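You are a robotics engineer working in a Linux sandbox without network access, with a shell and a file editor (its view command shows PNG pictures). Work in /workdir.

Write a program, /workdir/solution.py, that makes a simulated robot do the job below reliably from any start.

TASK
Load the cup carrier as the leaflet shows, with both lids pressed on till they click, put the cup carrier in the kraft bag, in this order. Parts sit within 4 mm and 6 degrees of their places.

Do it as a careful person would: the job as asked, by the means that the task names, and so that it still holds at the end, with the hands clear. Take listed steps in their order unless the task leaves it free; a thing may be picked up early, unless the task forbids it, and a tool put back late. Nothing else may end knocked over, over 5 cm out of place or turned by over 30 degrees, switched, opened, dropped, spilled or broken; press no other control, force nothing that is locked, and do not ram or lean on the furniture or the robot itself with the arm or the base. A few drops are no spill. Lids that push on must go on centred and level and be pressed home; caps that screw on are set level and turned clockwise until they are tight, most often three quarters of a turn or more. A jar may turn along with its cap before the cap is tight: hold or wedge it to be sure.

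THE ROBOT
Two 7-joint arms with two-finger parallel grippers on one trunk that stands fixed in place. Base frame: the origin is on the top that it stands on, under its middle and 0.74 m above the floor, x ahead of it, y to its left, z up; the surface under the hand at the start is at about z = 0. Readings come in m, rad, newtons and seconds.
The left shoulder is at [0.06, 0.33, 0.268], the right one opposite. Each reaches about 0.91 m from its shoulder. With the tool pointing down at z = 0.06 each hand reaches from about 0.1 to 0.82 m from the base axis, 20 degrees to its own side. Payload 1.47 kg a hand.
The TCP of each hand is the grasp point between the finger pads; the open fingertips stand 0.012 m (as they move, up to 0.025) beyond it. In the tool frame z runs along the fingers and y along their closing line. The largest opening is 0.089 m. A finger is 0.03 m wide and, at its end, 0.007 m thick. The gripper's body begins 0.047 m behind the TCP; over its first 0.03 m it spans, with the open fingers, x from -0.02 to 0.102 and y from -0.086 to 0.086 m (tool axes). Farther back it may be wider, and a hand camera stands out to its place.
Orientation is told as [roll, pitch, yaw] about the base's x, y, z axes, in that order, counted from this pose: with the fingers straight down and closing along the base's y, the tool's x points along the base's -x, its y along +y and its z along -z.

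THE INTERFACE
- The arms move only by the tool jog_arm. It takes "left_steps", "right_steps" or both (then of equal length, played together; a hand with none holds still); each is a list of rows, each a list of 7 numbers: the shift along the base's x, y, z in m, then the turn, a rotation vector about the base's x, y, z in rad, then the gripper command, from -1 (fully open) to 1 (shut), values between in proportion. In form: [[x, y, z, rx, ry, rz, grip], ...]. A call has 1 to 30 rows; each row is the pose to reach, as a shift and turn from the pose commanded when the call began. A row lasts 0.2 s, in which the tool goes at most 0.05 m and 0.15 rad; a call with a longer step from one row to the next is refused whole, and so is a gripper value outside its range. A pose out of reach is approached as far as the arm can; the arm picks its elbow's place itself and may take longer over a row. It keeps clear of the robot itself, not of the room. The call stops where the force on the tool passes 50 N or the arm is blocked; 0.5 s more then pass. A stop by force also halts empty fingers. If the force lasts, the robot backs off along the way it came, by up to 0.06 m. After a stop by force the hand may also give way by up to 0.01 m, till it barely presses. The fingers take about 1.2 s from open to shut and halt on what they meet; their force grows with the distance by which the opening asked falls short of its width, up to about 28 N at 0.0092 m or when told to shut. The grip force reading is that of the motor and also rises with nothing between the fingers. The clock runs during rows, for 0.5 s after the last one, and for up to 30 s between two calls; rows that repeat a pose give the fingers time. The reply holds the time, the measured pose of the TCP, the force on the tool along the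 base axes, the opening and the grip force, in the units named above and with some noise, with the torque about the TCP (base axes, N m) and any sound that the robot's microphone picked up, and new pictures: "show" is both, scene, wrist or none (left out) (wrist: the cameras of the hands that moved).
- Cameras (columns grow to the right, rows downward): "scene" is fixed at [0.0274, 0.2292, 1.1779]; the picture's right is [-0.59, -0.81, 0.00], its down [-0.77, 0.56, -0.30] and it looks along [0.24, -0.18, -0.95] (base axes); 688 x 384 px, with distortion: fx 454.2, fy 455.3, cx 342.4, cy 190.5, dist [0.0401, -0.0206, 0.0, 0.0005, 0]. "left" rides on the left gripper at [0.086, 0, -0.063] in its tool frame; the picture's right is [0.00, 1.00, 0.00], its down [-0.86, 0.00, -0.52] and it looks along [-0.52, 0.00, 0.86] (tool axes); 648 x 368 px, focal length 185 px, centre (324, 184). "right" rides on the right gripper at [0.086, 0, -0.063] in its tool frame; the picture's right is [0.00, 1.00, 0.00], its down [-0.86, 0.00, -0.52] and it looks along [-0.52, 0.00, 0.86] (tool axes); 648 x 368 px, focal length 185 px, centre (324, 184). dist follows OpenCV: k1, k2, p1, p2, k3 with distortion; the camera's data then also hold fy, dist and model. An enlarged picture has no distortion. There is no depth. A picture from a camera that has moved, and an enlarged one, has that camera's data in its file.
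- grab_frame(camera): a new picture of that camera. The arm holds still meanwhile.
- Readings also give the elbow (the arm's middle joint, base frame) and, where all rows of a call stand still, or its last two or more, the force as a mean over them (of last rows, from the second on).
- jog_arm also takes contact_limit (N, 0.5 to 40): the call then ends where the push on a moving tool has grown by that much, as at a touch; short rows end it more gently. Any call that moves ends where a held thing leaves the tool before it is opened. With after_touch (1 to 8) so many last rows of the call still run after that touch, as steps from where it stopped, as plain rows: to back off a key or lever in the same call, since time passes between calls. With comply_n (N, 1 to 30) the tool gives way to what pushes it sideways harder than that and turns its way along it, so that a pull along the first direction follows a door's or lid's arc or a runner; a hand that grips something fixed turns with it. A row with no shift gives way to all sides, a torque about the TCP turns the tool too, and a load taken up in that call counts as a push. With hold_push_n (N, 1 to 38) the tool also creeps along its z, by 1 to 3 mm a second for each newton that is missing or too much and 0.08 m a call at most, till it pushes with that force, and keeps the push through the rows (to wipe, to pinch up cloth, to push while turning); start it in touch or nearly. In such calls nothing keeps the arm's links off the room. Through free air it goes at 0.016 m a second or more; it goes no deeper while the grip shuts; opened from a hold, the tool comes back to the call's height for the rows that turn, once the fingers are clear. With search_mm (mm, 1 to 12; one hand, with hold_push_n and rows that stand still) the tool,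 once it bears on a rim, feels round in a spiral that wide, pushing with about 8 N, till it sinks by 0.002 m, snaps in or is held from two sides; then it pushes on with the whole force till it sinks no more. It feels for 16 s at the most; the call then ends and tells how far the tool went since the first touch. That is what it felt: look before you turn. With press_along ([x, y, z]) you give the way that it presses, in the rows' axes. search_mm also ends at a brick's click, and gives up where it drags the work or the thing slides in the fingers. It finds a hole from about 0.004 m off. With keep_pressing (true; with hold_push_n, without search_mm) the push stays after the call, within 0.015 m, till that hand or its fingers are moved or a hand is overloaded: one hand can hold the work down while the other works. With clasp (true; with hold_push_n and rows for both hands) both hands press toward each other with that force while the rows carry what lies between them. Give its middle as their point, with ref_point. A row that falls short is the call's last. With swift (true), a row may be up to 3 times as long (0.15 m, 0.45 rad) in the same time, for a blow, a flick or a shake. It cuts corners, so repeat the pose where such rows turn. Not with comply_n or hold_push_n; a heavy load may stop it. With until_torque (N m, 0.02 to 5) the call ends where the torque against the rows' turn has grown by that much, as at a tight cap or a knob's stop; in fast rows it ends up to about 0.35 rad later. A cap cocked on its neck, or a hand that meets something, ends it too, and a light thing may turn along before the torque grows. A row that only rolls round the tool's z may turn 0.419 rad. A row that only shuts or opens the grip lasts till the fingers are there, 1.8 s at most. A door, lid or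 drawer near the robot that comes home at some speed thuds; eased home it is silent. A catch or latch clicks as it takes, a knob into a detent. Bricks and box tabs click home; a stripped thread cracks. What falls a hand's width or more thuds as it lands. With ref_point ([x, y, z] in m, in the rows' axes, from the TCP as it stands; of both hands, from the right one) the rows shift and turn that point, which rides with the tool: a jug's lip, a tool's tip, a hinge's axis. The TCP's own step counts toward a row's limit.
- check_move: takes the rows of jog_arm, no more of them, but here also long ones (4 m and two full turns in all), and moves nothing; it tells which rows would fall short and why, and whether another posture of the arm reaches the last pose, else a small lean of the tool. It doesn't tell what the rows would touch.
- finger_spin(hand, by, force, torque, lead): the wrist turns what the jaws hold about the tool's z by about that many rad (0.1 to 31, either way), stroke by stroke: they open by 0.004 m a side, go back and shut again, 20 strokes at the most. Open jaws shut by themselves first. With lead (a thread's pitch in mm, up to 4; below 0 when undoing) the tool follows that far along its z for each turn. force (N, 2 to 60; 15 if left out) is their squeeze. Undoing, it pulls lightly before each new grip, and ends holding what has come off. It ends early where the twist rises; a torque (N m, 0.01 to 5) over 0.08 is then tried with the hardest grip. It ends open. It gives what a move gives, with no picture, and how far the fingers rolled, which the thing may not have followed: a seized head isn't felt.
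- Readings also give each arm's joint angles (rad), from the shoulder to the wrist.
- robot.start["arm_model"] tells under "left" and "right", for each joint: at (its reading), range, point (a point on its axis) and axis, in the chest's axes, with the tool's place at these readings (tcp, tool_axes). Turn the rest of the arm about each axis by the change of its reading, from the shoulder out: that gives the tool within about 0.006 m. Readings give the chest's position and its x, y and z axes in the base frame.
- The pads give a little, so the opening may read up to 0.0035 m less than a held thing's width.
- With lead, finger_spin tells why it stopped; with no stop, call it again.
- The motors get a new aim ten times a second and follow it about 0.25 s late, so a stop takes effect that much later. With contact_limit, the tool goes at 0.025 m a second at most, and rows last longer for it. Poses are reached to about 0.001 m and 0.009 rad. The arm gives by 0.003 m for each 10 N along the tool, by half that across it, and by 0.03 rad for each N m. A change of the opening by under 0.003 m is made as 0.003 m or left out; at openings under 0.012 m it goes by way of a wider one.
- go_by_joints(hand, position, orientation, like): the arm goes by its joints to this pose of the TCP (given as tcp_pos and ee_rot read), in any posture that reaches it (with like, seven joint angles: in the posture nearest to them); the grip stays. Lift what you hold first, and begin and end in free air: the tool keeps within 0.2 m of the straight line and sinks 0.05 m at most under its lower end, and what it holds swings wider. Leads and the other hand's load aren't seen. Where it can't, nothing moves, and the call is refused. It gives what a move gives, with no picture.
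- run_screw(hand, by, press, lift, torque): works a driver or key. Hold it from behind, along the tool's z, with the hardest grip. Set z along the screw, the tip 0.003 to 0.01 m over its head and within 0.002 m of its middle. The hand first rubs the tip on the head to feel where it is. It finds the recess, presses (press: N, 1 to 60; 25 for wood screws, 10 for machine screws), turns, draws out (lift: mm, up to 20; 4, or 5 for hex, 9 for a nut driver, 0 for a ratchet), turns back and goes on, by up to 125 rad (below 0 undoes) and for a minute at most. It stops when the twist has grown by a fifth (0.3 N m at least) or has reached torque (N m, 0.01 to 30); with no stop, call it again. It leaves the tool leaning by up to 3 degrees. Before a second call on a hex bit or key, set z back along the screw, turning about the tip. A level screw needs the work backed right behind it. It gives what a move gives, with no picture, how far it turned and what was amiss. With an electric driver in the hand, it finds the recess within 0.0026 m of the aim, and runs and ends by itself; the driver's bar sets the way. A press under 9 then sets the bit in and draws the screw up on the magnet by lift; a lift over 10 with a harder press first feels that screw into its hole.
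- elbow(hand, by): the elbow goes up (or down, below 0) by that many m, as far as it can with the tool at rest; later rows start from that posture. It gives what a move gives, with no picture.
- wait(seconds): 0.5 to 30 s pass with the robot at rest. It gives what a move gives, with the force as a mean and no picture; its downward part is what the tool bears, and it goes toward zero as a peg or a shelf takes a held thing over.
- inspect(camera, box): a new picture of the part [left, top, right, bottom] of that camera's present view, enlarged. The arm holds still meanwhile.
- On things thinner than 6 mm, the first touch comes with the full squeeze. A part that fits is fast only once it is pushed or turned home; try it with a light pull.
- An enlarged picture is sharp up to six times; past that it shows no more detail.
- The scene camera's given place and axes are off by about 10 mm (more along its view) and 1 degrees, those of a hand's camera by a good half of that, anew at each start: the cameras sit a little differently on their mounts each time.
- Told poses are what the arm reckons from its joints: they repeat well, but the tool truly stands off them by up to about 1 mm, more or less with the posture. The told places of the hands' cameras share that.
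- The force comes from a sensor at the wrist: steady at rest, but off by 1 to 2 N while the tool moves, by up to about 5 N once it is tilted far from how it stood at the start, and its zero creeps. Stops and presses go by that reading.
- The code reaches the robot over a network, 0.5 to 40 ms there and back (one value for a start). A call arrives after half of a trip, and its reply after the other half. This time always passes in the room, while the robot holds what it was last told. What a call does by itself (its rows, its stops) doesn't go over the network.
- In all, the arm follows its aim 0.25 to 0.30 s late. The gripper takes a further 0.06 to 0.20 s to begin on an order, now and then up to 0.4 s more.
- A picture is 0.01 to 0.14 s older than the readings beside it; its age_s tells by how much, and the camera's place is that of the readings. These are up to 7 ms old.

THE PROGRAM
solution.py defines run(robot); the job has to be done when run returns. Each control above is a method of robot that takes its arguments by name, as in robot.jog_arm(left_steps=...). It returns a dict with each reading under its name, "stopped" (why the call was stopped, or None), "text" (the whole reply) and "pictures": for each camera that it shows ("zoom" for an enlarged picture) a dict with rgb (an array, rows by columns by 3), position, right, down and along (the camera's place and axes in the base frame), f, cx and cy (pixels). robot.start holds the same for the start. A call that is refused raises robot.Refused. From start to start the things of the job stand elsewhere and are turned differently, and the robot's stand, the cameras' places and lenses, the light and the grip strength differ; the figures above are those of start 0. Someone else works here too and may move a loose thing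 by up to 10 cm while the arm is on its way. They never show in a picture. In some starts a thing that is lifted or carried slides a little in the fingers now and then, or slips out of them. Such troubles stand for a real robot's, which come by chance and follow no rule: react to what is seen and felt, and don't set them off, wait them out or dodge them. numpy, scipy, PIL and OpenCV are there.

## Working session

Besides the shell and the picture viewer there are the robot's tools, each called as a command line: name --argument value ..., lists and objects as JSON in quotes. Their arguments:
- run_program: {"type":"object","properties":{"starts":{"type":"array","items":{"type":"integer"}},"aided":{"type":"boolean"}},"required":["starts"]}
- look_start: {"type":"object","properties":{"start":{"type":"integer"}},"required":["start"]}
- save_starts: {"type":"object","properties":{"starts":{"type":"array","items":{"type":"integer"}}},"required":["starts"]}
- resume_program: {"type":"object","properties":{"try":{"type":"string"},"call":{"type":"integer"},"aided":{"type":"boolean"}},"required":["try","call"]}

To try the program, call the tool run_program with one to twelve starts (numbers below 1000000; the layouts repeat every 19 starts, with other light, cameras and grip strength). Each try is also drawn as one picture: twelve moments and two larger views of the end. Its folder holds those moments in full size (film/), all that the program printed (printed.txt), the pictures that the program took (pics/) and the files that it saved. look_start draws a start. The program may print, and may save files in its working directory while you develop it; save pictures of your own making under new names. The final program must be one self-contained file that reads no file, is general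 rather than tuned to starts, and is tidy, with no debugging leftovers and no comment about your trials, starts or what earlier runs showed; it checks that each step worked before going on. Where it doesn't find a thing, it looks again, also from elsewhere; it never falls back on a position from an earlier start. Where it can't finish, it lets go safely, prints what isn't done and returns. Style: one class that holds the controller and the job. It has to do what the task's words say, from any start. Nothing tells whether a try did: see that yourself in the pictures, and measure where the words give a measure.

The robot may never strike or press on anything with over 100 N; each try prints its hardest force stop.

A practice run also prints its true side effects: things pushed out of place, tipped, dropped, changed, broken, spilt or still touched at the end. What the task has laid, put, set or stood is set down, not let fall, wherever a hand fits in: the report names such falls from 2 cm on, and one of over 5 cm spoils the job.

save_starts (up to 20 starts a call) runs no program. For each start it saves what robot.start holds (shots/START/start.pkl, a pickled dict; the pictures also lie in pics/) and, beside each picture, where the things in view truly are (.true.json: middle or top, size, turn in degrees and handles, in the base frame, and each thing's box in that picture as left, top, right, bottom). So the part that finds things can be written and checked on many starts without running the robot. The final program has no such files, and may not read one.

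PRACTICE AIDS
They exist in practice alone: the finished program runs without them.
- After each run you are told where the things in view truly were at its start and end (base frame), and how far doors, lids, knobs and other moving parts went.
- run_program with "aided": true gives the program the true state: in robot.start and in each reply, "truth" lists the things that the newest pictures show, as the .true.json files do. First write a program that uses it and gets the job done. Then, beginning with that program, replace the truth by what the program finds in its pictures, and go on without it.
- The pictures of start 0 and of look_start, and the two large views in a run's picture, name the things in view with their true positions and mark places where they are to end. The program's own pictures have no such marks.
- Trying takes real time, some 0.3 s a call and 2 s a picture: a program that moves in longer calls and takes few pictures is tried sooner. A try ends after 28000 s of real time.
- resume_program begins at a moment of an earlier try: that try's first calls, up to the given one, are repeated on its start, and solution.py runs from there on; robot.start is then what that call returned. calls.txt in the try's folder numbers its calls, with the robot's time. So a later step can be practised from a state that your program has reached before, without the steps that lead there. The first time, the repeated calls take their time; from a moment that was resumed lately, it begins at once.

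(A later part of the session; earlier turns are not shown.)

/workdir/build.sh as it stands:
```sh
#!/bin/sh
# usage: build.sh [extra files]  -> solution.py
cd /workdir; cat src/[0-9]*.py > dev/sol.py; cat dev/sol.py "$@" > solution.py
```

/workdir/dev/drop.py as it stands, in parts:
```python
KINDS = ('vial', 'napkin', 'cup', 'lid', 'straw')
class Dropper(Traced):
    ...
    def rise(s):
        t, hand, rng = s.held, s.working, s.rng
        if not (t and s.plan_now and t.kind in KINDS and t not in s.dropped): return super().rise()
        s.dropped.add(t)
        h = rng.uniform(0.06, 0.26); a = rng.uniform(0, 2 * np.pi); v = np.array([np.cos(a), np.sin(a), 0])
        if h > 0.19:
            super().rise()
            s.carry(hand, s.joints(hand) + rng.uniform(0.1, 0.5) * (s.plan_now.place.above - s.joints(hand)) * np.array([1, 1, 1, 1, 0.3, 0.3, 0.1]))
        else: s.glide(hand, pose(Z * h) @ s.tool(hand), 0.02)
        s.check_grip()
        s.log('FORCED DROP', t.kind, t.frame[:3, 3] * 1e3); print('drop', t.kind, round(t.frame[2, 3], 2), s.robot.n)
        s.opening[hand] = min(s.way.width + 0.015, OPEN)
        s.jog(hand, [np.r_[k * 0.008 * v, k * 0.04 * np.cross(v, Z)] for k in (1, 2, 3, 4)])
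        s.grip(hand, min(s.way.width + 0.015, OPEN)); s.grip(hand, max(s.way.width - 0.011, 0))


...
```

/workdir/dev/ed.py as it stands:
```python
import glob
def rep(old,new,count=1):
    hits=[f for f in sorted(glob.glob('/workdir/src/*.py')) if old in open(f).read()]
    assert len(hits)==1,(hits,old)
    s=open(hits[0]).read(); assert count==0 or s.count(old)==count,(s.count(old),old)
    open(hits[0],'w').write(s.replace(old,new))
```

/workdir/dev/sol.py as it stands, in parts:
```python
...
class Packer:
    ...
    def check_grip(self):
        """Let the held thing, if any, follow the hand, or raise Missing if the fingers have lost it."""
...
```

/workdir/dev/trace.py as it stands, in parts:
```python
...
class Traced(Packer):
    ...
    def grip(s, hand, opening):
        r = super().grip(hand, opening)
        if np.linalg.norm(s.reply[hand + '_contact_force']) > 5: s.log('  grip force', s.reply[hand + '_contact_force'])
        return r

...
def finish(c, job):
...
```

run_program --starts '[170,171,172,173,174,175,176,177,178,179]'

```text
start 170: the program ran to its end; ended at 567 s after 391 calls; force stops 0; side effects: none; picture: runs/075_start170/film.png
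truly, at the start (base frame, m): cup carrier middle [0.247, -0.188, 0.089], turned -77.0 degrees; black tea cup middle [0.333, 0.263, 0.058], turned -107.0 degrees; syrup vial middle [0.211, 0.322, 0.035], turned 61.0 degrees; green tea cup middle [0.406, -0.103, 0.058], turned -57.0 degrees; syrup vial middle [0.169, 0.045, 0.035], turned 152.0 degrees; paper-wrapped straw middle [0.345, 0.132, 0.08], turned -90.0 degrees; paper-wrapped straw middle [0.295, 0.132, 0.08], turned -90.0 degrees; napkin bundle middle [0.22, 0.131, 0.05], turned -180.0 degrees; sip lid middle [0.351, 0.022, 0.01], turned 127.0 degrees; sip lid middle [0.071, 0.156, 0.01], turned -178.0 degrees; kraft bag middle [0.259, -0.51, 0.075]
truly, at the end (base frame, m): cup carrier middle [0.27, -0.51, 0.089], turned -90.0 degrees; black tea cup middle [0.253, -0.459, 0.07], turned -138.0 degrees; syrup vial middle [0.307, -0.46, 0.047], turned 136.0 degrees; green tea cup middle [0.254, -0.562, 0.07], turned -100.0 degrees; syrup vial middle [0.307, -0.559, 0.047], turned -178.0 degrees; paper-wrapped straw middle [0.307, -0.429, 0.087], turned -136.0 degrees; paper-wrapped straw middle [0.308, -0.59, 0.087], turned -150.0 degrees; napkin bundle middle [0.307, -0.509, 0.057], turned -90.0 degrees; sip lid middle [0.254, -0.562, 0.132], turned -8.0 degrees; sip lid middle [0.253, -0.459, 0.132], turned 121.0 degrees; kraft bag middle [0.256, -0.511, 0.071]

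start 171: the program ran to its end; ended at 569 s after 396 calls; force stops 0; side effects: none; picture: runs/075_start171/film.png
truly, at the start (base frame, m): cup carrier middle [0.266, -0.155, 0.089], turned -20.0 degrees; black tea cup middle [0.265, 0.016, 0.058], turned -67.0 degrees; syrup vial middle [0.437, 0.349, 0.035], turned 159.0 degrees; green tea cup middle [0.176, 0.115, 0.058], turned 2.0 degrees; syrup vial middle [0.171, 0.26, 0.035], turned -115.0 degrees; paper-wrapped straw middle [0.409, 0.272, 0.08], turned -74.0 degrees; paper-wrapped straw middle [0.361, 0.258, 0.08], turned -74.0 degrees; napkin bundle middle [0.289, 0.238, 0.05], turned -164.0 degrees; sip lid middle [0.406, 0.027, 0.01], turned -129.0 degrees; sip lid middle [0.007, 0.131, 0.01], turned -161.0 degrees; kraft bag middle [0.259, -0.41, 0.075]; leaflet middle [0.616, 0.059, 0.133], turned -85.0 degrees
truly, at the end (base frame, m): cup carrier middle [0.269, -0.41, 0.089], turned -90.0 degrees; black tea cup middle [0.251, -0.357, 0.07], turned -6.0 degrees; syrup vial middle [0.305, -0.459, 0.047], turned 54.0 degrees; green tea cup middle [0.251, -0.463, 0.07], turned 1.0 degrees; syrup vial middle [0.305, -0.361, 0.047], turned -10.0 degrees; paper-wrapped straw middle [0.306, -0.33, 0.087], turned 60.0 degrees; paper-wrapped straw middle [0.305, -0.49, 0.087], turned 45.0 degrees; napkin bundle middle [0.307, -0.411, 0.057], turned -90.0 degrees; sip lid middle [0.251, -0.463, 0.132], turned 157.0 degrees; sip lid middle [0.251, -0.357, 0.132], turned 78.0 degrees; kraft bag middle [0.258, -0.41, 0.07]

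start 172: the program ran to its end; ended at 583 s after 397 calls; force stops 0; side effects: none; picture: runs/075_start172/film.png
truly, at the start (base frame, m): cup carrier middle [0.315, -0.249, 0.089], turned -103.0 degrees; black tea cup middle [0.352, -0.048, 0.058], turned 69.0 degrees; syrup vial middle [0.094, 0.166, 0.035], turned -49.0 degrees; green tea cup middle [0.245, 0.286, 0.058], turned -59.0 degrees; syrup vial middle [0.365, 0.191, 0.035], turned -105.0 degrees; paper-wrapped straw middle [0.423, 0.115, 0.08], turned -84.0 degrees; paper-wrapped straw middle [0.373, 0.109, 0.08], turned -84.0 degrees; napkin bundle middle [0.299, 0.101, 0.05], turned -174.0 degrees; sip lid middle [0.075, -0.171, 0.01], turned 110.0 degrees; sip lid middle [0.24, -0.079, 0.01], turned 123.0 degrees; kraft bag middle [0.259, -0.51, 0.075]
truly, at the end (base frame, m): cup carrier middle [0.269, -0.512, 0.089], turned -90.0 degrees; black tea cup middle [0.253, -0.461, 0.07], turned 24.0 degrees; syrup vial middle [0.306, -0.561, 0.047], turned -19.0 degrees; green tea cup middle [0.251, -0.565, 0.07], turned 0.0 degrees; syrup vial middle [0.306, -0.463, 0.047], turned -106.0 degrees; paper-wrapped straw middle [0.305, -0.594, 0.087], turned -15.0 degrees; paper-wrapped straw middle [0.306, -0.432, 0.087], turned -91.0 degrees; napkin bundle middle [0.307, -0.513, 0.057], turned 90.0 degrees; sip lid middle [0.253, -0.461, 0.132], turned -10.0 degrees; sip lid middle [0.251, -0.565, 0.132], turned 63.0 degrees; kraft bag middle [0.255, -0.509, 0.071]

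start 173: the program ran to its end; ended at 758 s after 497 calls; force stops 0; side effects: none; picture: runs/075_start173/film.png
truly, at the start (base frame, m): cup carrier middle [0.355, 0.156, 0.089], turned 92.0 degrees; black tea cup middle [0.358, 0.468, 0.058], turned -86.0 degrees; syrup vial middle [0.149, 0.658, 0.035], turned 158.0 degrees; green tea cup middle [0.271, 0.47, 0.058], turned -2.0 degrees; syrup vial middle [0.083, 0.692, 0.035], turned 158.0 degrees; paper-wrapped straw middle [0.19, 0.447, 0.08], turned -117.0 degrees; paper-wrapped straw middle [0.145, 0.469, 0.08], turned -117.0 degrees; napkin bundle middle [0.078, 0.503, 0.05], turned 153.0 degrees; sip lid middle [0.236, 0.059, 0.01], turned -91.0 degrees; sip lid middle [0.146, 0.244, 0.01], turned 157.0 degrees; kraft bag middle [0.259, -0.11, 0.075]
truly, at the end (base frame, m): cup carrier middle [0.269, -0.11, 0.089], turned -90.0 degrees; black tea cup middle [0.251, -0.057, 0.07], turned 49.0 degrees; syrup vial middle [0.307, -0.159, 0.047], turned -7.0 degrees; green tea cup middle [0.253, -0.163, 0.07], turned -84.0 degrees; syrup vial middle [0.306, -0.061, 0.047], turned 66.0 degrees; paper-wrapped straw middle [0.306, -0.03, 0.087], turned -60.0 degrees; paper-wrapped straw middle [0.306, -0.19, 0.087], turned -121.0 degrees; napkin bundle middle [0.307, -0.109, 0.057], turned 89.0 degrees; sip lid middle [0.251, -0.057, 0.132], turned 89.0 degrees; sip lid middle [0.253, -0.163, 0.132], turned -68.0 degrees; kraft bag middle [0.253, -0.114, 0.075]
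truly, parts that move: light switch rocker turns from -7 (shut) to 7 (open) degrees: 7 at the start, 7 to 7 on the way, 7 at the end

start 174: the program ran to its end; ended at 667 s after 435 calls; force stops 0; side effects: none; picture: runs/075_start174/film.png
truly, at the start (base frame, m): cup carrier middle [0.237, 0.211, 0.089], turned 16.0 degrees; black tea cup middle [0.408, 0.359, 0.058], turned -55.0 degrees; syrup vial middle [0.078, 0.554, 0.035], turned 159.0 degrees; green tea cup middle [0.302, 0.668, 0.058], turned -52.0 degrees; syrup vial middle [0.129, 0.588, 0.035], turned 80.0 degrees; paper-wrapped straw middle [0.356, 0.529, 0.08], turned -59.0 degrees; paper-wrapped straw middle [0.314, 0.503, 0.08], turned -59.0 degrees; napkin bundle middle [0.249, 0.464, 0.05], turned -149.0 degrees; sip lid middle [0.177, 0.356, 0.01], turned -164.0 degrees; sip lid middle [0.077, 0.682, 0.01], turned 15.0 degrees; kraft bag middle [0.259, -0.11, 0.075]
truly, at the end (base frame, m): cup carrier middle [0.268, -0.109, 0.089], turned -90.0 degrees; black tea cup middle [0.251, -0.056, 0.07], turned 127.0 degrees; syrup vial middle [0.305, -0.06, 0.047], turned -155.0 degrees; green tea cup middle [0.251, -0.161, 0.07], turned -113.0 degrees; syrup vial middle [0.305, -0.157, 0.047], turned -84.0 degrees; paper-wrapped straw middle [0.304, -0.028, 0.087], turned -150.0 degrees; paper-wrapped straw middle [0.305, -0.189, 0.087], turned -90.0 degrees; napkin bundle middle [0.305, -0.109, 0.057], turned 91.0 degrees; sip lid middle [0.251, -0.056, 0.132], turned 91.0 degrees; sip lid middle [0.251, -0.161, 0.132], turned -59.0 degrees; kraft bag middle [0.26, -0.11, 0.07]
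truly, parts that move: light switch rocker turns from -7 (shut) to 7 (open) degrees: 7 at the start, 7 to 7 on the way, 7 at the end

start 175: the program crashed; ended at 258 s after 166 calls; force stops 0; side effects: none; picture: runs/075_start175/film.png
truly, at the start (base frame, m): cup carrier middle [0.37, -0.136, 0.089], turned 51.0 degrees; black tea cup middle [0.064, -0.073, 0.058], turned -42.0 degrees; syrup vial middle [0.12, 0.086, 0.035], turned 19.0 degrees; green tea cup middle [0.211, -0.102, 0.058], turned -24.0 degrees; syrup vial middle [0.24, 0.066, 0.035], turned -78.0 degrees; paper-wrapped straw middle [0.043, 0.172, 0.08], turned -60.0 degrees; paper-wrapped straw middle [0.0, 0.147, 0.08], turned -60.0 degrees; napkin bundle middle [-0.064, 0.109, 0.05], turned -150.0 degrees; sip lid middle [0.292, -0.006, 0.01], turned -129.0 degrees; sip lid middle [0.158, 0.19, 0.01], turned -42.0 degrees; kraft bag middle [0.473, -0.319, 0.075]; leaflet middle [0.415, 0.233, 0.133], turned -43.0 degrees
truly, at the end (base frame, m): cup carrier middle [0.37, -0.136, 0.089], turned 51.0 degrees; black tea cup middle [0.064, -0.073, 0.058], turned -42.0 degrees; syrup vial middle [0.372, -0.075, 0.047], turned -20.0 degrees; green tea cup middle [0.211, -0.102, 0.058], turned -24.0 degrees; syrup vial middle [0.31, -0.152, 0.047], turned 108.0 degrees; paper-wrapped straw middle [0.043, 0.172, 0.08], turned -60.0 degrees; paper-wrapped straw middle [0.0, 0.147, 0.08], turned -60.0 degrees; napkin bundle middle [-0.064, 0.109, 0.05], turned -150.0 degrees; sip lid middle [0.292, -0.006, 0.01], turned -129.0 degrees; sip lid middle [0.158, 0.19, 0.01], turned -42.0 degrees; kraft bag middle [0.473, -0.319, 0.075]; leaflet middle [0.415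, 0.233, 0.133], turned -43.0 degrees
Traceback (most recent call last):
  File "solution.py", line 1847, in run
    Packer(robot).work()
    ~~~~~~~~~~~~~~~~~~^^
  File "solution.py", line 1838, in work
    self.pack()
    ~~~~~~~~~^^
  File "solution.py", line 1831, in pack
    self.attempt(self.advance, part)
    ~~~~~~~~~~~~^^^^^^^^^^^^^^^^^^^^
  File "solution.py", line 1809, in attempt
    return step(part)
  File "solution.py", line 1778, in advance
    if not (self.held or self.take(plan)):
                         ~~~~~~~~~^^^^^^
  File "solution.py", line 1568, in take
    if not self.approach(hand, way, plan.pick):
           ~~~~~~~~~~~~~^^^^^^^^^^^^^^^^^^^^^^
  File "solution.py", line 1544, in approach
    return self.travel(hand, station.above)
           ~~~~~~~~~~~^^^^^^^^^^^^^^^^^^^^^
  File "solution.py", line 833, in travel
    way = self.route(hand, ends, lack, self.winding_stops(hand, ends, lack), barred)
                                       ~~~~~~~~~~~~~~~~~~^^^^^^^^^^^^^^^^^^
  File "solution.py", line 802, in winding_stops
    if grow(side, np.clip(aim, arm.low + 0.15, arm.high - 0.15)) and grow(1 - side, trees[side][-1][-1]) == 1:
       ~~~~^^^^^^^^^^^^^^^^^^^^^^^^^^^^^^^^^^^^^^^^^^^^^^^^^^^^^
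  File "solution.py", line 793, in grow
    share = self.free_share(hand, path[-1], aim, (lack[side] * (len(path) == 1), 0))
  File "solution.py", line 777, in free_share
    least = np.minimum(0.003 * np.array([steps, count - steps]) - np.c_[lack], 0).min(0)
                       ~~~~~~~~~~~~~~~~~~~~~~~~~~~~~~~~~~~~~~~~~^~~~~~~~~~~~~
ValueError: operands could not be broadcast together with shapes (2,5) (1,2)

start 176: the program ran to its end; ended at 573 s after 404 calls; force stops 0; side effects: none; picture: runs/075_start176/film.png
truly, at the start (base frame, m): cup carrier middle [0.347, -0.094, 0.089], turned -12.0 degrees; black tea cup middle [0.41, 0.303, 0.058], turned -78.0 degrees; syrup vial middle [0.353, 0.425, 0.035], turned 5.0 degrees; green tea cup middle [0.205, 0.323, 0.058], turned -161.0 degrees; syrup vial middle [0.111, 0.11, 0.035], turned -77.0 degrees; paper-wrapped straw middle [0.315, 0.193, 0.08], turned -94.0 degrees; paper-wrapped straw middle [0.265, 0.196, 0.08], turned -94.0 degrees; napkin bundle middle [0.19, 0.202, 0.05], turned 176.0 degrees; sip lid middle [0.2, 0.068, 0.01], turned 85.0 degrees; sip lid middle [0.335, 0.081, 0.01], turned -120.0 degrees; kraft bag middle [0.259, -0.41, 0.075]
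truly, at the end (base frame, m): cup carrier middle [0.268, -0.41, 0.089], turned -90.0 degrees; black tea cup middle [0.251, -0.358, 0.07], turned 101.0 degrees; syrup vial middle [0.304, -0.459, 0.047], turned -131.0 degrees; green tea cup middle [0.25, -0.462, 0.07], turned 109.0 degrees; syrup vial middle [0.305, -0.36, 0.047], turned 73.0 degrees; paper-wrapped straw middle [0.305, -0.329, 0.087], turned 90.0 degrees; paper-wrapped straw middle [0.304, -0.49, 0.087], turned 45.0 degrees; napkin bundle middle [0.305, -0.41, 0.057], turned -90.0 degrees; sip lid middle [0.25, -0.462, 0.132], turned -20.0 degrees; sip lid middle [0.251, -0.358, 0.132], turned -90.0 degrees; kraft bag middle [0.257, -0.411, 0.071]

start 177: the program ran to its end; ended at 649 s after 421 calls; force stops 0; side effects: none; picture: runs/075_start177/film.png
truly, at the start (base frame, m): cup carrier middle [0.322, -0.068, 0.089], turned 141.0 degrees; black tea cup middle [0.285, 0.233, 0.058], turned -123.0 degrees; syrup vial middle [0.179, 0.235, 0.035], turned 143.0 degrees; green tea cup middle [0.388, 0.15, 0.058], turned -106.0 degrees; syrup vial middle [0.328, 0.443, 0.035], turned -121.0 degrees; paper-wrapped straw middle [0.33, 0.335, 0.08], turned -90.0 degrees; paper-wrapped straw middle [0.28, 0.335, 0.08], turned -90.0 degrees; napkin bundle middle [0.205, 0.335, 0.05], turned 180.0 degrees; sip lid middle [0.032, 0.184, 0.01], turned -131.0 degrees; sip lid middle [0.401, 0.264, 0.01], turned -3.0 degrees; kraft bag middle [0.259, -0.31, 0.075]
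truly, at the end (base frame, m): cup carrier middle [0.265, -0.31, 0.089], turned -89.0 degrees; black tea cup middle [0.248, -0.258, 0.07], turned 28.0 degrees; syrup vial middle [0.302, -0.261, 0.047], turned 14.0 degrees; green tea cup middle [0.248, -0.362, 0.07], turned -75.0 degrees; syrup vial middle [0.303, -0.359, 0.047], turned 148.0 degrees; paper-wrapped straw middle [0.303, -0.389, 0.087], turned 106.0 degrees; paper-wrapped straw middle [0.3, -0.229, 0.087], turned 150.0 degrees; napkin bundle middle [0.301, -0.309, 0.057], turned 91.0 degrees; sip lid middle [0.248, -0.362, 0.132], turned -70.0 degrees; sip lid middle [0.248, -0.258, 0.132], turned 163.0 degrees; kraft bag middle [0.26, -0.311, 0.07]

start 178: the program ran to its end; ended at 602 s after 414 calls; force stops 0; side effects: none; picture: runs/075_start178/film.png
truly, at the start (base frame, m): cup carrier middle [0.211, 0.048, 0.089], turned -129.0 degrees; black tea cup middle [0.367, 0.243, 0.058], turned 180.0 degrees; syrup vial middle [0.172, 0.553, 0.035], turned 86.0 degrees; green tea cup middle [0.335, 0.329, 0.058], turned 35.0 degrees; syrup vial middle [0.181, 0.488, 0.035], turned -119.0 degrees; paper-wrapped straw middle [0.384, 0.45, 0.08], turned -84.0 degrees; paper-wrapped straw middle [0.334, 0.445, 0.08], turned -84.0 degrees; napkin bundle middle [0.26, 0.437, 0.05], turned -174.0 degrees; sip lid middle [0.196, 0.258, 0.01], turned 57.0 degrees; sip lid middle [0.071, 0.512, 0.01], turned -144.0 degrees; kraft bag middle [0.259, -0.21, 0.075]
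truly, at the end (base frame, m): cup carrier middle [0.267, -0.211, 0.089], turned -91.0 degrees; black tea cup middle [0.252, -0.159, 0.07], turned -3.0 degrees; syrup vial middle [0.302, -0.26, 0.047], turned 129.0 degrees; green tea cup middle [0.25, -0.261, 0.07], turned -102.0 degrees; syrup vial middle [0.306, -0.162, 0.047], turned -164.0 degrees; paper-wrapped straw middle [0.302, -0.291, 0.087], turned 119.0 degrees; paper-wrapped straw middle [0.305, -0.131, 0.087], turned -31.0 degrees; napkin bundle middle [0.305, -0.211, 0.057], turned 89.0 degrees; sip lid middle [0.252, -0.159, 0.132], turned -140.0 degrees; sip lid middle [0.249, -0.261, 0.132], turned 49.0 degrees; kraft bag middle [0.258, -0.21, 0.071]

start 179: the program ran to its end; ended at 630 s after 427 calls; force stops 0; side effects: none; picture: runs/075_start179/film.png
truly, at the start (base frame, m): cup carrier middle [0.325, -0.205, 0.089], turned -54.0 degrees; black tea cup middle [0.21, 0.291, 0.058], turned 32.0 degrees; syrup vial middle [0.416, 0.217, 0.035], turned 80.0 degrees; green tea cup middle [0.306, -0.016, 0.058], turned 8.0 degrees; syrup vial middle [0.415, 0.124, 0.035], turned 33.0 degrees; paper-wrapped straw middle [0.272, 0.17, 0.08], turned -102.0 degrees; paper-wrapped straw middle [0.223, 0.181, 0.08], turned -102.0 degrees; napkin bundle middle [0.15, 0.197, 0.05], turned 168.0 degrees; sip lid middle [0.164, -0.001, 0.01], turned 160.0 degrees; sip lid middle [0.29, 0.079, 0.01], turned -62.0 degrees; kraft bag middle [0.259, -0.46, 0.075]
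truly, at the end (base frame, m): cup carrier middle [0.268, -0.46, 0.089], turned -91.0 degrees; black tea cup middle [0.252, -0.408, 0.07], turned 150.0 degrees; syrup vial middle [0.307, -0.411, 0.047], turned -161.0 degrees; green tea cup middle [0.251, -0.512, 0.07], turned -126.0 degrees; syrup vial middle [0.305, -0.51, 0.047], turned 31.0 degrees; paper-wrapped straw middle [0.304, -0.539, 0.087], turned 164.0 degrees; paper-wrapped straw middle [0.305, -0.379, 0.087], turned 119.0 degrees; napkin bundle middle [0.305, -0.46, 0.057], turned -91.0 degrees; sip lid middle [0.251, -0.512, 0.132], turned 55.0 degrees; sip lid middle [0.252, -0.408, 0.132], turned -10.0 degrees; kraft bag middle [0.257, -0.462, 0.075]
```

```bash
cd /workdir && cat > /tmp/e2.py <<'EOF'
import sys; sys.path[:0]=['/workdir/dev']
from ed import rep
rep('''- np.c_[lack], 0).min(0)''','''- np.reshape(lack, (2, 1)), 0).min(0)''')
EOF
python3 /tmp/e2.py; python3 --version; cat > dev/cov.py <<'EOF'


# ---- line coverage
import sys as _sys
_seen = set()
def _line(code, n):
    if code.co_filename.endswith('solution.py'): _seen.add(n)
    return _sys.monitoring.DISABLE
_sys.monitoring.use_tool_id(3, 'cov'); _sys.monitoring.register_callback(3, _sys.monitoring.events.LINE, _line); _sys.monitoring.set_events(3, _sys.monitoring.events.LINE)
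_run = run
def run(robot):
    try: _run(robot)
    finally: open('cov.txt', 'w').write(' '.join(map(str, sorted(_seen))))
EOF
./build.sh dev/trace.py dev/cov.py; cp dev/sol.py /tmp/cov_base.py
```

```text
Python 3.13.15
```

run_program --starts '[175,156,157]' --aided true

```text
start 175: the program ran to its end; ended at 680 s after 440 calls; force stops 0; side effects: none; picture: runs/076_start175/film.png
truly, at the start (base frame, m): cup carrier middle [0.37, -0.136, 0.089], turned 51.0 degrees; black tea cup middle [0.064, -0.073, 0.058], turned -42.0 degrees; syrup vial middle [0.12, 0.086, 0.035], turned 19.0 degrees; green tea cup middle [0.211, -0.102, 0.058], turned -24.0 degrees; syrup vial middle [0.24, 0.066, 0.035], turned -78.0 degrees; paper-wrapped straw middle [0.043, 0.172, 0.08], turned -60.0 degrees; paper-wrapped straw middle [0.0, 0.147, 0.08], turned -60.0 degrees; napkin bundle middle [-0.064, 0.109, 0.05], turned -150.0 degrees; sip lid middle [0.292, -0.006, 0.01], turned -129.0 degrees; sip lid middle [0.158, 0.19, 0.01], turned -42.0 degrees; kraft bag middle [0.473, -0.319, 0.075]; leaflet middle [0.415, 0.233, 0.133], turned -43.0 degrees
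truly, at the end (base frame, m): cup carrier middle [0.479, -0.313, 0.089], turned -45.0 degrees; black tea cup middle [0.431, -0.29, 0.07], turned 168.0 degrees; syrup vial middle [0.54, -0.322, 0.047], turned -115.0 degrees; green tea cup middle [0.505, -0.363, 0.07], turned -73.0 degrees; syrup vial middle [0.47, -0.251, 0.047], turned 12.0 degrees; paper-wrapped straw middle [0.448, -0.231, 0.087], turned -75.0 degrees; paper-wrapped straw middle [0.562, -0.345, 0.087], turned -76.0 degrees; napkin bundle middle [0.506, -0.288, 0.057], turned 135.0 degrees; sip lid middle [0.431, -0.29, 0.132], turned 35.0 degrees; sip lid middle [0.505, -0.363, 0.132], turned 64.0 degrees; kraft bag middle [0.472, -0.32, 0.075]
shifted carrier 217

start 156: the program ran to its end; ended at 583 s after 386 calls; force stops 0; side effects: none; picture: runs/076_start156/film.png
truly, at the start (base frame, m): cup carrier middle [0.37, -0.136, 0.089], turned 51.0 degrees; black tea cup middle [0.064, -0.073, 0.058], turned -42.0 degrees; syrup vial middle [0.12, 0.086, 0.035], turned 19.0 degrees; green tea cup middle [0.211, -0.102, 0.058], turned -24.0 degrees; syrup vial middle [0.24, 0.066, 0.035], turned -78.0 degrees; paper-wrapped straw middle [0.043, 0.172, 0.08], turned -60.0 degrees; paper-wrapped straw middle [0.0, 0.147, 0.08], turned -60.0 degrees; napkin bundle middle [-0.064, 0.109, 0.05], turned -150.0 degrees; sip lid middle [0.292, -0.006, 0.01], turned -129.0 degrees; sip lid middle [0.158, 0.19, 0.01], turned -42.0 degrees; kraft bag middle [0.473, -0.319, 0.075]
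truly, at the end (base frame, m): cup carrier middle [0.48, -0.312, 0.089], turned -45.0 degrees; black tea cup middle [0.432, -0.287, 0.07], turned 168.0 degrees; syrup vial middle [0.472, -0.25, 0.047], turned -131.0 degrees; green tea cup middle [0.506, -0.362, 0.07], turned -173.0 degrees; syrup vial middle [0.541, -0.321, 0.047], turned -33.0 degrees; paper-wrapped straw middle [0.45, -0.23, 0.087], turned 75.0 degrees; paper-wrapped straw middle [0.563, -0.342, 0.087], turned -91.0 degrees; napkin bundle middle [0.506, -0.286, 0.057], turned 135.0 degrees; sip lid middle [0.432, -0.287, 0.132], turned 50.0 degrees; sip lid middle [0.506, -0.362, 0.132], turned 64.0 degrees; kraft bag middle [0.474, -0.32, 0.07]
shifted carrier 174

start 157: the program ran to its end; ended at 569 s after 405 calls; force stops 0; side effects: none; picture: runs/076_start157/film.png
truly, at the start (base frame, m): cup carrier middle [0.347, -0.093, 0.089], turned -12.0 degrees; black tea cup middle [0.41, 0.303, 0.058], turned -78.0 degrees; syrup vial middle [0.353, 0.426, 0.035], turned 5.0 degrees; green tea cup middle [0.205, 0.323, 0.058], turned -161.0 degrees; syrup vial middle [0.111, 0.11, 0.035], turned -77.0 degrees; paper-wrapped straw middle [0.315, 0.193, 0.08], turned -94.0 degrees; paper-wrapped straw middle [0.265, 0.196, 0.08], turned -94.0 degrees; napkin bundle middle [0.19, 0.202, 0.05], turned 176.0 degrees; sip lid middle [0.2, 0.069, 0.01], turned 85.0 degrees; sip lid middle [0.335, 0.081, 0.01], turned -120.0 degrees; kraft bag middle [0.259, -0.41, 0.075]
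truly, at the end (base frame, m): cup carrier middle [0.268, -0.407, 0.089], turned -91.0 degrees; black tea cup middle [0.252, -0.354, 0.07], turned 101.0 degrees; syrup vial middle [0.306, -0.359, 0.047], turned 63.0 degrees; green tea cup middle [0.25, -0.458, 0.07], turned 107.0 degrees; syrup vial middle [0.303, -0.457, 0.047], turned -124.0 degrees; paper-wrapped straw middle [0.306, -0.328, 0.087], turned 89.0 degrees; paper-wrapped straw middle [0.302, -0.488, 0.087], turned 43.0 degrees; napkin bundle middle [0.306, -0.407, 0.057], turned -91.0 degrees; sip lid middle [0.25, -0.458, 0.132], turned 100.0 degrees; sip lid middle [0.252, -0.354, 0.132], turned 89.0 degrees; kraft bag middle [0.26, -0.411, 0.071]
```

```bash
cd /workdir && python3 - <<'EOF'
p='dev/drop.py'; s=open(p).read()
s=s.replace("s.grip(hand, max(s.way.width - 0.011, 0))\n","s.grip(hand, max(s.way.width - 0.011, 0)); s.check_grip()\n"); open(p,'w').write(s)
EOF
cat > /tmp/x5.py <<'EOF'


class Some(Dropper):
    def __init__(s, robot):
        super().__init__(robot)
        s.budget = None

    def survey(s):
        super().survey()
        parts = [t for t in s.things if t.kind in KINDS]
        keep = set(s.rng.choice(len(parts), 3, replace=False).tolist())
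        s.dropped = {t for i, t in enumerate(parts) if i not in keep}


def run(robot):
    c = Some(robot); finish(c, c.work)
EOF
./build.sh dev/trace.py dev/drop.py /tmp/x5.py dev/cov.py
```

```text
(no output)
```

run_program --starts '[133,134,135,136,137,138,151,147]' --aided true

```text
start 133: the program ran to its end; ended at 1364 s after 1002 calls; force stops 0; side effects: none; picture: runs/077_start133/film.png
truly, at the start (base frame, m): cup carrier middle [0.266, -0.155, 0.089], turned -20.0 degrees; black tea cup middle [0.265, 0.016, 0.058], turned -67.0 degrees; syrup vial middle [0.437, 0.349, 0.035], turned 159.0 degrees; green tea cup middle [0.176, 0.115, 0.058], turned 2.0 degrees; syrup vial middle [0.171, 0.26, 0.035], turned -115.0 degrees; paper-wrapped straw middle [0.409, 0.272, 0.08], turned -74.0 degrees; paper-wrapped straw middle [0.361, 0.258, 0.08], turned -74.0 degrees; napkin bundle middle [0.289, 0.238, 0.05], turned -164.0 degrees; sip lid middle [0.406, 0.027, 0.01], turned -129.0 degrees; sip lid middle [0.007, 0.131, 0.01], turned -161.0 degrees; kraft bag middle [0.259, -0.41, 0.075]
truly, at the end (base frame, m): cup carrier middle [0.218, -0.161, 0.089], turned -31.0 degrees; black tea cup middle [0.166, -0.15, 0.069], turned -129.0 degrees; syrup vial middle [0.196, -0.105, 0.047], turned -68.0 degrees; green tea cup middle [0.358, -0.263, 0.026], turned -72.0 degrees; syrup vial middle [0.28, -0.155, 0.047], turned -116.0 degrees; paper-wrapped straw middle [0.409, 0.272, 0.08], turned -74.0 degrees; paper-wrapped straw middle [0.361, 0.258, 0.08], turned -74.0 degrees; napkin bundle middle [0.238, -0.131, 0.057], turned -31.0 degrees; sip lid middle [0.166, -0.15, 0.132], turned -125.0 degrees; sip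 lid middle [0.281, -0.019, 0.01], turned -72.0 degrees; kraft bag middle [0.256, -0.425, 0.075]
drop napkin 0.17 159
find again napkin 163
shifted napkin 206
drop cup 0.22 269
find again cup 272
find again cup 318
find again carrier 366
find again cup 386
drop lid 0.09 438
find again lid 442
not in lid 493
find again cup 534
not in lid 585
not in lid 600
find again cup 601
not in lid 652
not in lid 667
find again cup 668
not in lid 719
not in lid 734
find again cup 735
not in lid 786
not in lid 801
find again cup 802
not in lid 853
not in lid 868
find again cup 869
not in lid 920
not in lid 935
find again cup 936
not in lid 987
shifted lid 999
Stopped, since a lid does not go into its place. Not in place: lid, straw, straw, carrier.

start 134: the program ran to its end; ended at 974 s after 633 calls; force stops 0; side effects: none; picture: runs/077_start134/film.png
truly, at the start (base frame, m): cup carrier middle [0.315, -0.249, 0.089], turned -103.0 degrees; black tea cup middle [0.352, -0.047, 0.058], turned 69.0 degrees; syrup vial middle [0.094, 0.166, 0.035], turned -49.0 degrees; green tea cup middle [0.244, 0.286, 0.058], turned -59.0 degrees; syrup vial middle [0.365, 0.191, 0.035], turned -105.0 degrees; paper-wrapped straw middle [0.423, 0.115, 0.08], turned -84.0 degrees; paper-wrapped straw middle [0.373, 0.109, 0.08], turned -84.0 degrees; napkin bundle middle [0.298, 0.101, 0.05], turned -174.0 degrees; sip lid middle [0.075, -0.171, 0.01], turned 110.0 degrees; sip lid middle [0.24, -0.079, 0.01], turned 123.0 degrees; kraft bag middle [0.259, -0.51, 0.075]
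truly, at the end (base frame, m): cup carrier middle [0.268, -0.512, 0.089], turned -90.0 degrees; black tea cup middle [0.25, -0.461, 0.07], turned 25.0 degrees; syrup vial middle [0.305, -0.562, 0.047], turned -19.0 degrees; green tea cup middle [0.251, -0.564, 0.07], turned -151.0 degrees; syrup vial middle [0.304, -0.463, 0.047], turned -116.0 degrees; paper-wrapped straw middle [0.303, -0.592, 0.087], turned 1.0 degrees; paper-wrapped straw middle [0.304, -0.431, 0.087], turned 3.0 degrees; napkin bundle middle [0.306, -0.512, 0.057], turned 90.0 degrees; sip lid middle [0.25, -0.461, 0.132], turned -56.0 degrees; sip lid middle [0.251, -0.564, 0.132], turned 59.0 degrees; kraft bag middle [0.256, -0.513, 0.075]
drop cup 0.28 214
find again cup 217
shifted cup 266
find again lid 306
drop lid 0.12 373
find again lid 377
hand over True 438
find again straw 470

start 135: the program ran to its end; ended at 911 s after 601 calls; force stops 0; side effects: none; picture: runs/077_start135/film.png
truly, at the start (base frame, m): cup carrier middle [0.355, 0.156, 0.089], turned 92.0 degrees; black tea cup middle [0.358, 0.468, 0.058], turned -86.0 degrees; syrup vial middle [0.149, 0.658, 0.035], turned 158.0 degrees; green tea cup middle [0.271, 0.47, 0.058], turned -2.0 degrees; syrup vial middle [0.083, 0.692, 0.035], turned 158.0 degrees; paper-wrapped straw middle [0.19, 0.447, 0.08], turned -117.0 degrees; paper-wrapped straw middle [0.145, 0.469, 0.08], turned -117.0 degrees; napkin bundle middle [0.078, 0.503, 0.05], turned 153.0 degrees; sip lid middle [0.236, 0.059, 0.01], turned -91.0 degrees; sip lid middle [0.146, 0.244, 0.01], turned 157.0 degrees; kraft bag middle [0.259, -0.11, 0.075]
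truly, at the end (base frame, m): cup carrier middle [0.266, -0.11, 0.089], turned -90.0 degrees; black tea cup middle [0.25, -0.057, 0.07], turned 19.0 degrees; syrup vial middle [0.303, -0.159, 0.047], turned 176.0 degrees; green tea cup middle [0.25, -0.163, 0.07], turned -169.0 degrees; syrup vial middle [0.303, -0.061, 0.047], turned 68.0 degrees; paper-wrapped straw middle [0.304, -0.03, 0.087], turned -45.0 degrees; paper-wrapped straw middle [0.303, -0.189, 0.087], turned -105.0 degrees; napkin bundle middle [0.303, -0.11, 0.057], turned 90.0 degrees; sip lid middle [0.25, -0.057, 0.132], turned 104.0 degrees; sip lid middle [0.25, -0.163, 0.132], turned -52.0 degrees; kraft bag middle [0.257, -0.11, 0.075]
truly, parts that move: light switch rocker turns from -7 (shut) to 7 (open) degrees: 7 at the start, 7 to 7 on the way, 7 at the end
drop vial 0.08 126
find again vial 130
drop cup 0.11 240
find again cup 244
find again cup 277
drop lid 0.13 360
find again lid 364
shifted carrier 441
shifted carrier 557

start 136: the program ran to its end; ended at 874 s after 573 calls; force stops 0; side effects: none; picture: runs/077_start136/film.png
truly, at the start (base frame, m): cup carrier middle [0.237, 0.211, 0.089], turned 16.0 degrees; black tea cup middle [0.408, 0.359, 0.058], turned -55.0 degrees; syrup vial middle [0.078, 0.554, 0.035], turned 159.0 degrees; green tea cup middle [0.302, 0.668, 0.058], turned -52.0 degrees; syrup vial middle [0.129, 0.588, 0.035], turned 80.0 degrees; paper-wrapped straw middle [0.357, 0.529, 0.08], turned -59.0 degrees; paper-wrapped straw middle [0.314, 0.503, 0.08], turned -59.0 degrees; napkin bundle middle [0.25, 0.464, 0.05], turned -149.0 degrees; sip lid middle [0.177, 0.356, 0.01], turned -164.0 degrees; sip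 lid middle [0.078, 0.682, 0.01], turned 15.0 degrees; kraft bag middle [0.259, -0.11, 0.075]
truly, at the end (base frame, m): cup carrier middle [0.268, -0.109, 0.089], turned -90.0 degrees; black tea cup middle [0.251, -0.056, 0.07], turned 125.0 degrees; syrup vial middle [0.306, -0.158, 0.047], turned -4.0 degrees; green tea cup middle [0.251, -0.16, 0.07], turned 158.0 degrees; syrup vial middle [0.306, -0.061, 0.047], turned 142.0 degrees; paper-wrapped straw middle [0.305, -0.029, 0.087], turned 29.0 degrees; paper-wrapped straw middle [0.304, -0.19, 0.087], turned -91.0 degrees; napkin bundle middle [0.306, -0.109, 0.057], turned 90.0 degrees; sip lid middle [0.251, -0.16, 0.132], turned 103.0 degrees; sip lid middle [0.251, -0.056, 0.132], turned -49.0 degrees; kraft bag middle [0.258, -0.11, 0.075]
truly, parts that move: light switch rocker turns from -7 (shut) to 7 (open) degrees: 7 at the start, 7 to 7 on the way, 7 at the end
shifted carrier 169
drop napkin 0.18 182
find again napkin 186
shifted napkin 231
drop cup 0.1 293
find again cup 297
drop lid 0.08 355
find again lid 359
shifted carrier 529

start 137: the program ran to its end; ended at 1051 s after 678 calls; force stops 0; side effects: none; picture: runs/077_start137/film.png
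truly, at the start (base frame, m): cup carrier middle [0.37, -0.136, 0.089], turned 51.0 degrees; black tea cup middle [0.064, -0.073, 0.058], turned -42.0 degrees; syrup vial middle [0.12, 0.086, 0.035], turned 19.0 degrees; green tea cup middle [0.211, -0.102, 0.058], turned -24.0 degrees; syrup vial middle [0.24, 0.066, 0.035], turned -78.0 degrees; paper-wrapped straw middle [0.043, 0.172, 0.08], turned -60.0 degrees; paper-wrapped straw middle [0.0, 0.147, 0.08], turned -60.0 degrees; napkin bundle middle [-0.064, 0.109, 0.05], turned -150.0 degrees; sip lid middle [0.292, -0.006, 0.01], turned -129.0 degrees; sip lid middle [0.158, 0.19, 0.01], turned -42.0 degrees; kraft bag middle [0.473, -0.319, 0.075]
truly, at the end (base frame, m): cup carrier middle [0.481, -0.312, 0.089], turned -44.0 degrees; black tea cup middle [0.432, -0.288, 0.07], turned 170.0 degrees; syrup vial middle [0.542, -0.32, 0.047], turned -78.0 degrees; green tea cup middle [0.505, -0.36, 0.07], turned -60.0 degrees; syrup vial middle [0.471, -0.253, 0.047], turned 13.0 degrees; paper-wrapped straw middle [0.449, -0.231, 0.087], turned -134.0 degrees; paper-wrapped straw middle [0.563, -0.342, 0.087], turned 106.0 degrees; napkin bundle middle [0.507, -0.285, 0.057], turned 136.0 degrees; sip lid middle [0.505, -0.36, 0.132], turned 158.0 degrees; sip lid middle [0.432, -0.288, 0.132], turned 78.0 degrees; kraft bag middle [0.472, -0.324, 0.071]
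drop vial 0.08 129
find again vial 133
shifted vial 186
find again vial 212
shifted carrier 309
drop cup 0.15 347
find again cup 351
drop lid 0.22 416
find again lid 419
not in lid 542

start 138: the program ran to its end; ended at 1091 s after 716 calls; force stops 0; side effects: none; picture: runs/077_start138/film.png
truly, at the start (base frame, m): cup carrier middle [0.347, -0.094, 0.089], turned -12.0 degrees; black tea cup middle [0.41, 0.303, 0.058], turned -78.0 degrees; syrup vial middle [0.353, 0.425, 0.035], turned 5.0 degrees; green tea cup middle [0.205, 0.323, 0.058], turned -161.0 degrees; syrup vial middle [0.111, 0.11, 0.035], turned -77.0 degrees; paper-wrapped straw middle [0.315, 0.193, 0.08], turned -94.0 degrees; paper-wrapped straw middle [0.265, 0.196, 0.08], turned -94.0 degrees; napkin bundle middle [0.19, 0.202, 0.05], turned 176.0 degrees; sip lid middle [0.2, 0.068, 0.01], turned 85.0 degrees; sip lid middle [0.335, 0.081, 0.01], turned -120.0 degrees; kraft bag middle [0.259, -0.41, 0.075]; leaflet middle [0.603, -0.057, 0.133], turned -93.0 degrees
truly, at the end (base frame, m): cup carrier middle [0.269, -0.411, 0.089], turned -90.0 degrees; black tea cup middle [0.252, -0.359, 0.07], turned 100.0 degrees; syrup vial middle [0.307, -0.361, 0.047], turned -117.0 degrees; green tea cup middle [0.253, -0.463, 0.07], turned 105.0 degrees; syrup vial middle [0.306, -0.461, 0.047], turned -86.0 degrees; paper-wrapped straw middle [0.305, -0.331, 0.087], turned 90.0 degrees; paper-wrapped straw middle [0.305, -0.491, 0.087], turned 45.0 degrees; napkin bundle middle [0.306, -0.412, 0.057], turned -90.0 degrees; sip lid middle [0.253, -0.463, 0.132], turned 57.0 degrees; sip lid middle [0.252, -0.359, 0.132], turned -106.0 degrees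; kraft bag middle [0.257, -0.41, 0.075]
drop vial 0.14 108
find again vial 112
find again vial 145
shifted vial 188
not in vial 205
drop vial 0.18 231
find again vial 235
shifted vial 278
shifted vial 302
find again cup 366
find again cup 425
find again lid 479
drop lid 0.19 542
find again lid 546

start 151: the program ran to its end; ended at 1030 s after 675 calls; force stops 0; side effects: none; picture: runs/077_start151/film.png
truly, at the start (base frame, m): cup carrier middle [0.248, -0.187, 0.089], turned -77.0 degrees; black tea cup middle [0.333, 0.263, 0.058], turned -107.0 degrees; syrup vial middle [0.211, 0.322, 0.035], turned 61.0 degrees; green tea cup middle [0.406, -0.103, 0.058], turned -57.0 degrees; syrup vial middle [0.169, 0.045, 0.035], turned 152.0 degrees; paper-wrapped straw middle [0.345, 0.132, 0.08], turned -90.0 degrees; paper-wrapped straw middle [0.295, 0.132, 0.08], turned -90.0 degrees; napkin bundle middle [0.22, 0.131, 0.05], turned -180.0 degrees; sip lid middle [0.351, 0.022, 0.01], turned 127.0 degrees; sip lid middle [0.071, 0.156, 0.01], turned -178.0 degrees; kraft bag middle [0.259, -0.51, 0.075]; leaflet middle [0.577, 0.027, 0.133], turned -94.0 degrees
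truly, at the end (base frame, m): cup carrier middle [0.269, -0.511, 0.089], turned -90.0 degrees; syrup vial middle [0.307, -0.461, 0.047], turned 136.0 degrees; green tea cup middle [0.251, -0.562, 0.07], turned -103.0 degrees; syrup vial middle [0.305, -0.56, 0.047], turned -178.0 degrees; paper-wrapped straw middle [0.304, -0.591, 0.087], turned 30.0 degrees; paper-wrapped straw middle [0.306, -0.431, 0.087], turned -79.0 degrees; napkin bundle middle [0.304, -0.511, 0.057], turned -90.0 degrees; sip lid middle [0.251, -0.562, 0.132], turned -9.0 degrees; sip lid middle [0.252, -0.459, 0.132], turned -70.0 degrees; kraft bag middle [0.259, -0.511, 0.071]
drop napkin 0.07 161
find again napkin 165
find again napkin 198
find again lid 340
drop straw 0.18 413
find again straw 417
drop straw 0.1 488
find again straw 492
find again straw 531

start 147: the program ran to its end; ended at 1079 s after 682 calls; force stops 0; side effects: none; picture: runs/077_start147/film.png
truly, at the start (base frame, m): cup carrier middle [0.147, -0.124, 0.089], turned -70.0 degrees; black tea cup middle [0.356, -0.148, 0.058], turned -57.0 degrees; syrup vial middle [0.409, 0.314, 0.035], turned 92.0 degrees; green tea cup middle [0.4, 0.098, 0.058], turned -91.0 degrees; syrup vial middle [0.158, 0.175, 0.035], turned 84.0 degrees; paper-wrapped straw middle [0.346, 0.248, 0.08], turned -88.0 degrees; paper-wrapped straw middle [0.296, 0.246, 0.08], turned -88.0 degrees; napkin bundle middle [0.221, 0.244, 0.05], turned -178.0 degrees; sip lid middle [0.24, 0.091, 0.01], turned -64.0 degrees; sip lid middle [0.242, 0.346, 0.01], turned -102.0 degrees; kraft bag middle [0.259, -0.41, 0.075]; leaflet middle [0.563, -0.078, 0.133], turned -92.0 degrees
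truly, at the end (base frame, m): cup carrier middle [0.268, -0.41, 0.089], turned -90.0 degrees; black tea cup middle [0.25, -0.359, 0.07], turned -83.0 degrees; syrup vial middle [0.304, -0.36, 0.047], turned 161.0 degrees; green tea cup middle [0.251, -0.463, 0.07], turned -77.0 degrees; paper-wrapped straw middle [0.303, -0.33, 0.087], turned 136.0 degrees; paper-wrapped straw middle [0.305, -0.49, 0.087], turned -135.0 degrees; napkin bundle middle [0.306, -0.41, 0.057], turned -89.0 degrees; sip lid middle [0.251, -0.463, 0.132], turned -153.0 degrees; sip lid middle [0.25, -0.359, 0.132], turned -49.0 degrees; kraft bag middle [0.255, -0.412, 0.071]
find again vial 108
find again vial 141
drop vial 0.17 207
find again vial 211
shifted vial 262
drop cup 0.18 356
find again cup 360
drop lid 0.27 478
find again lid 481
find again straw 582
```

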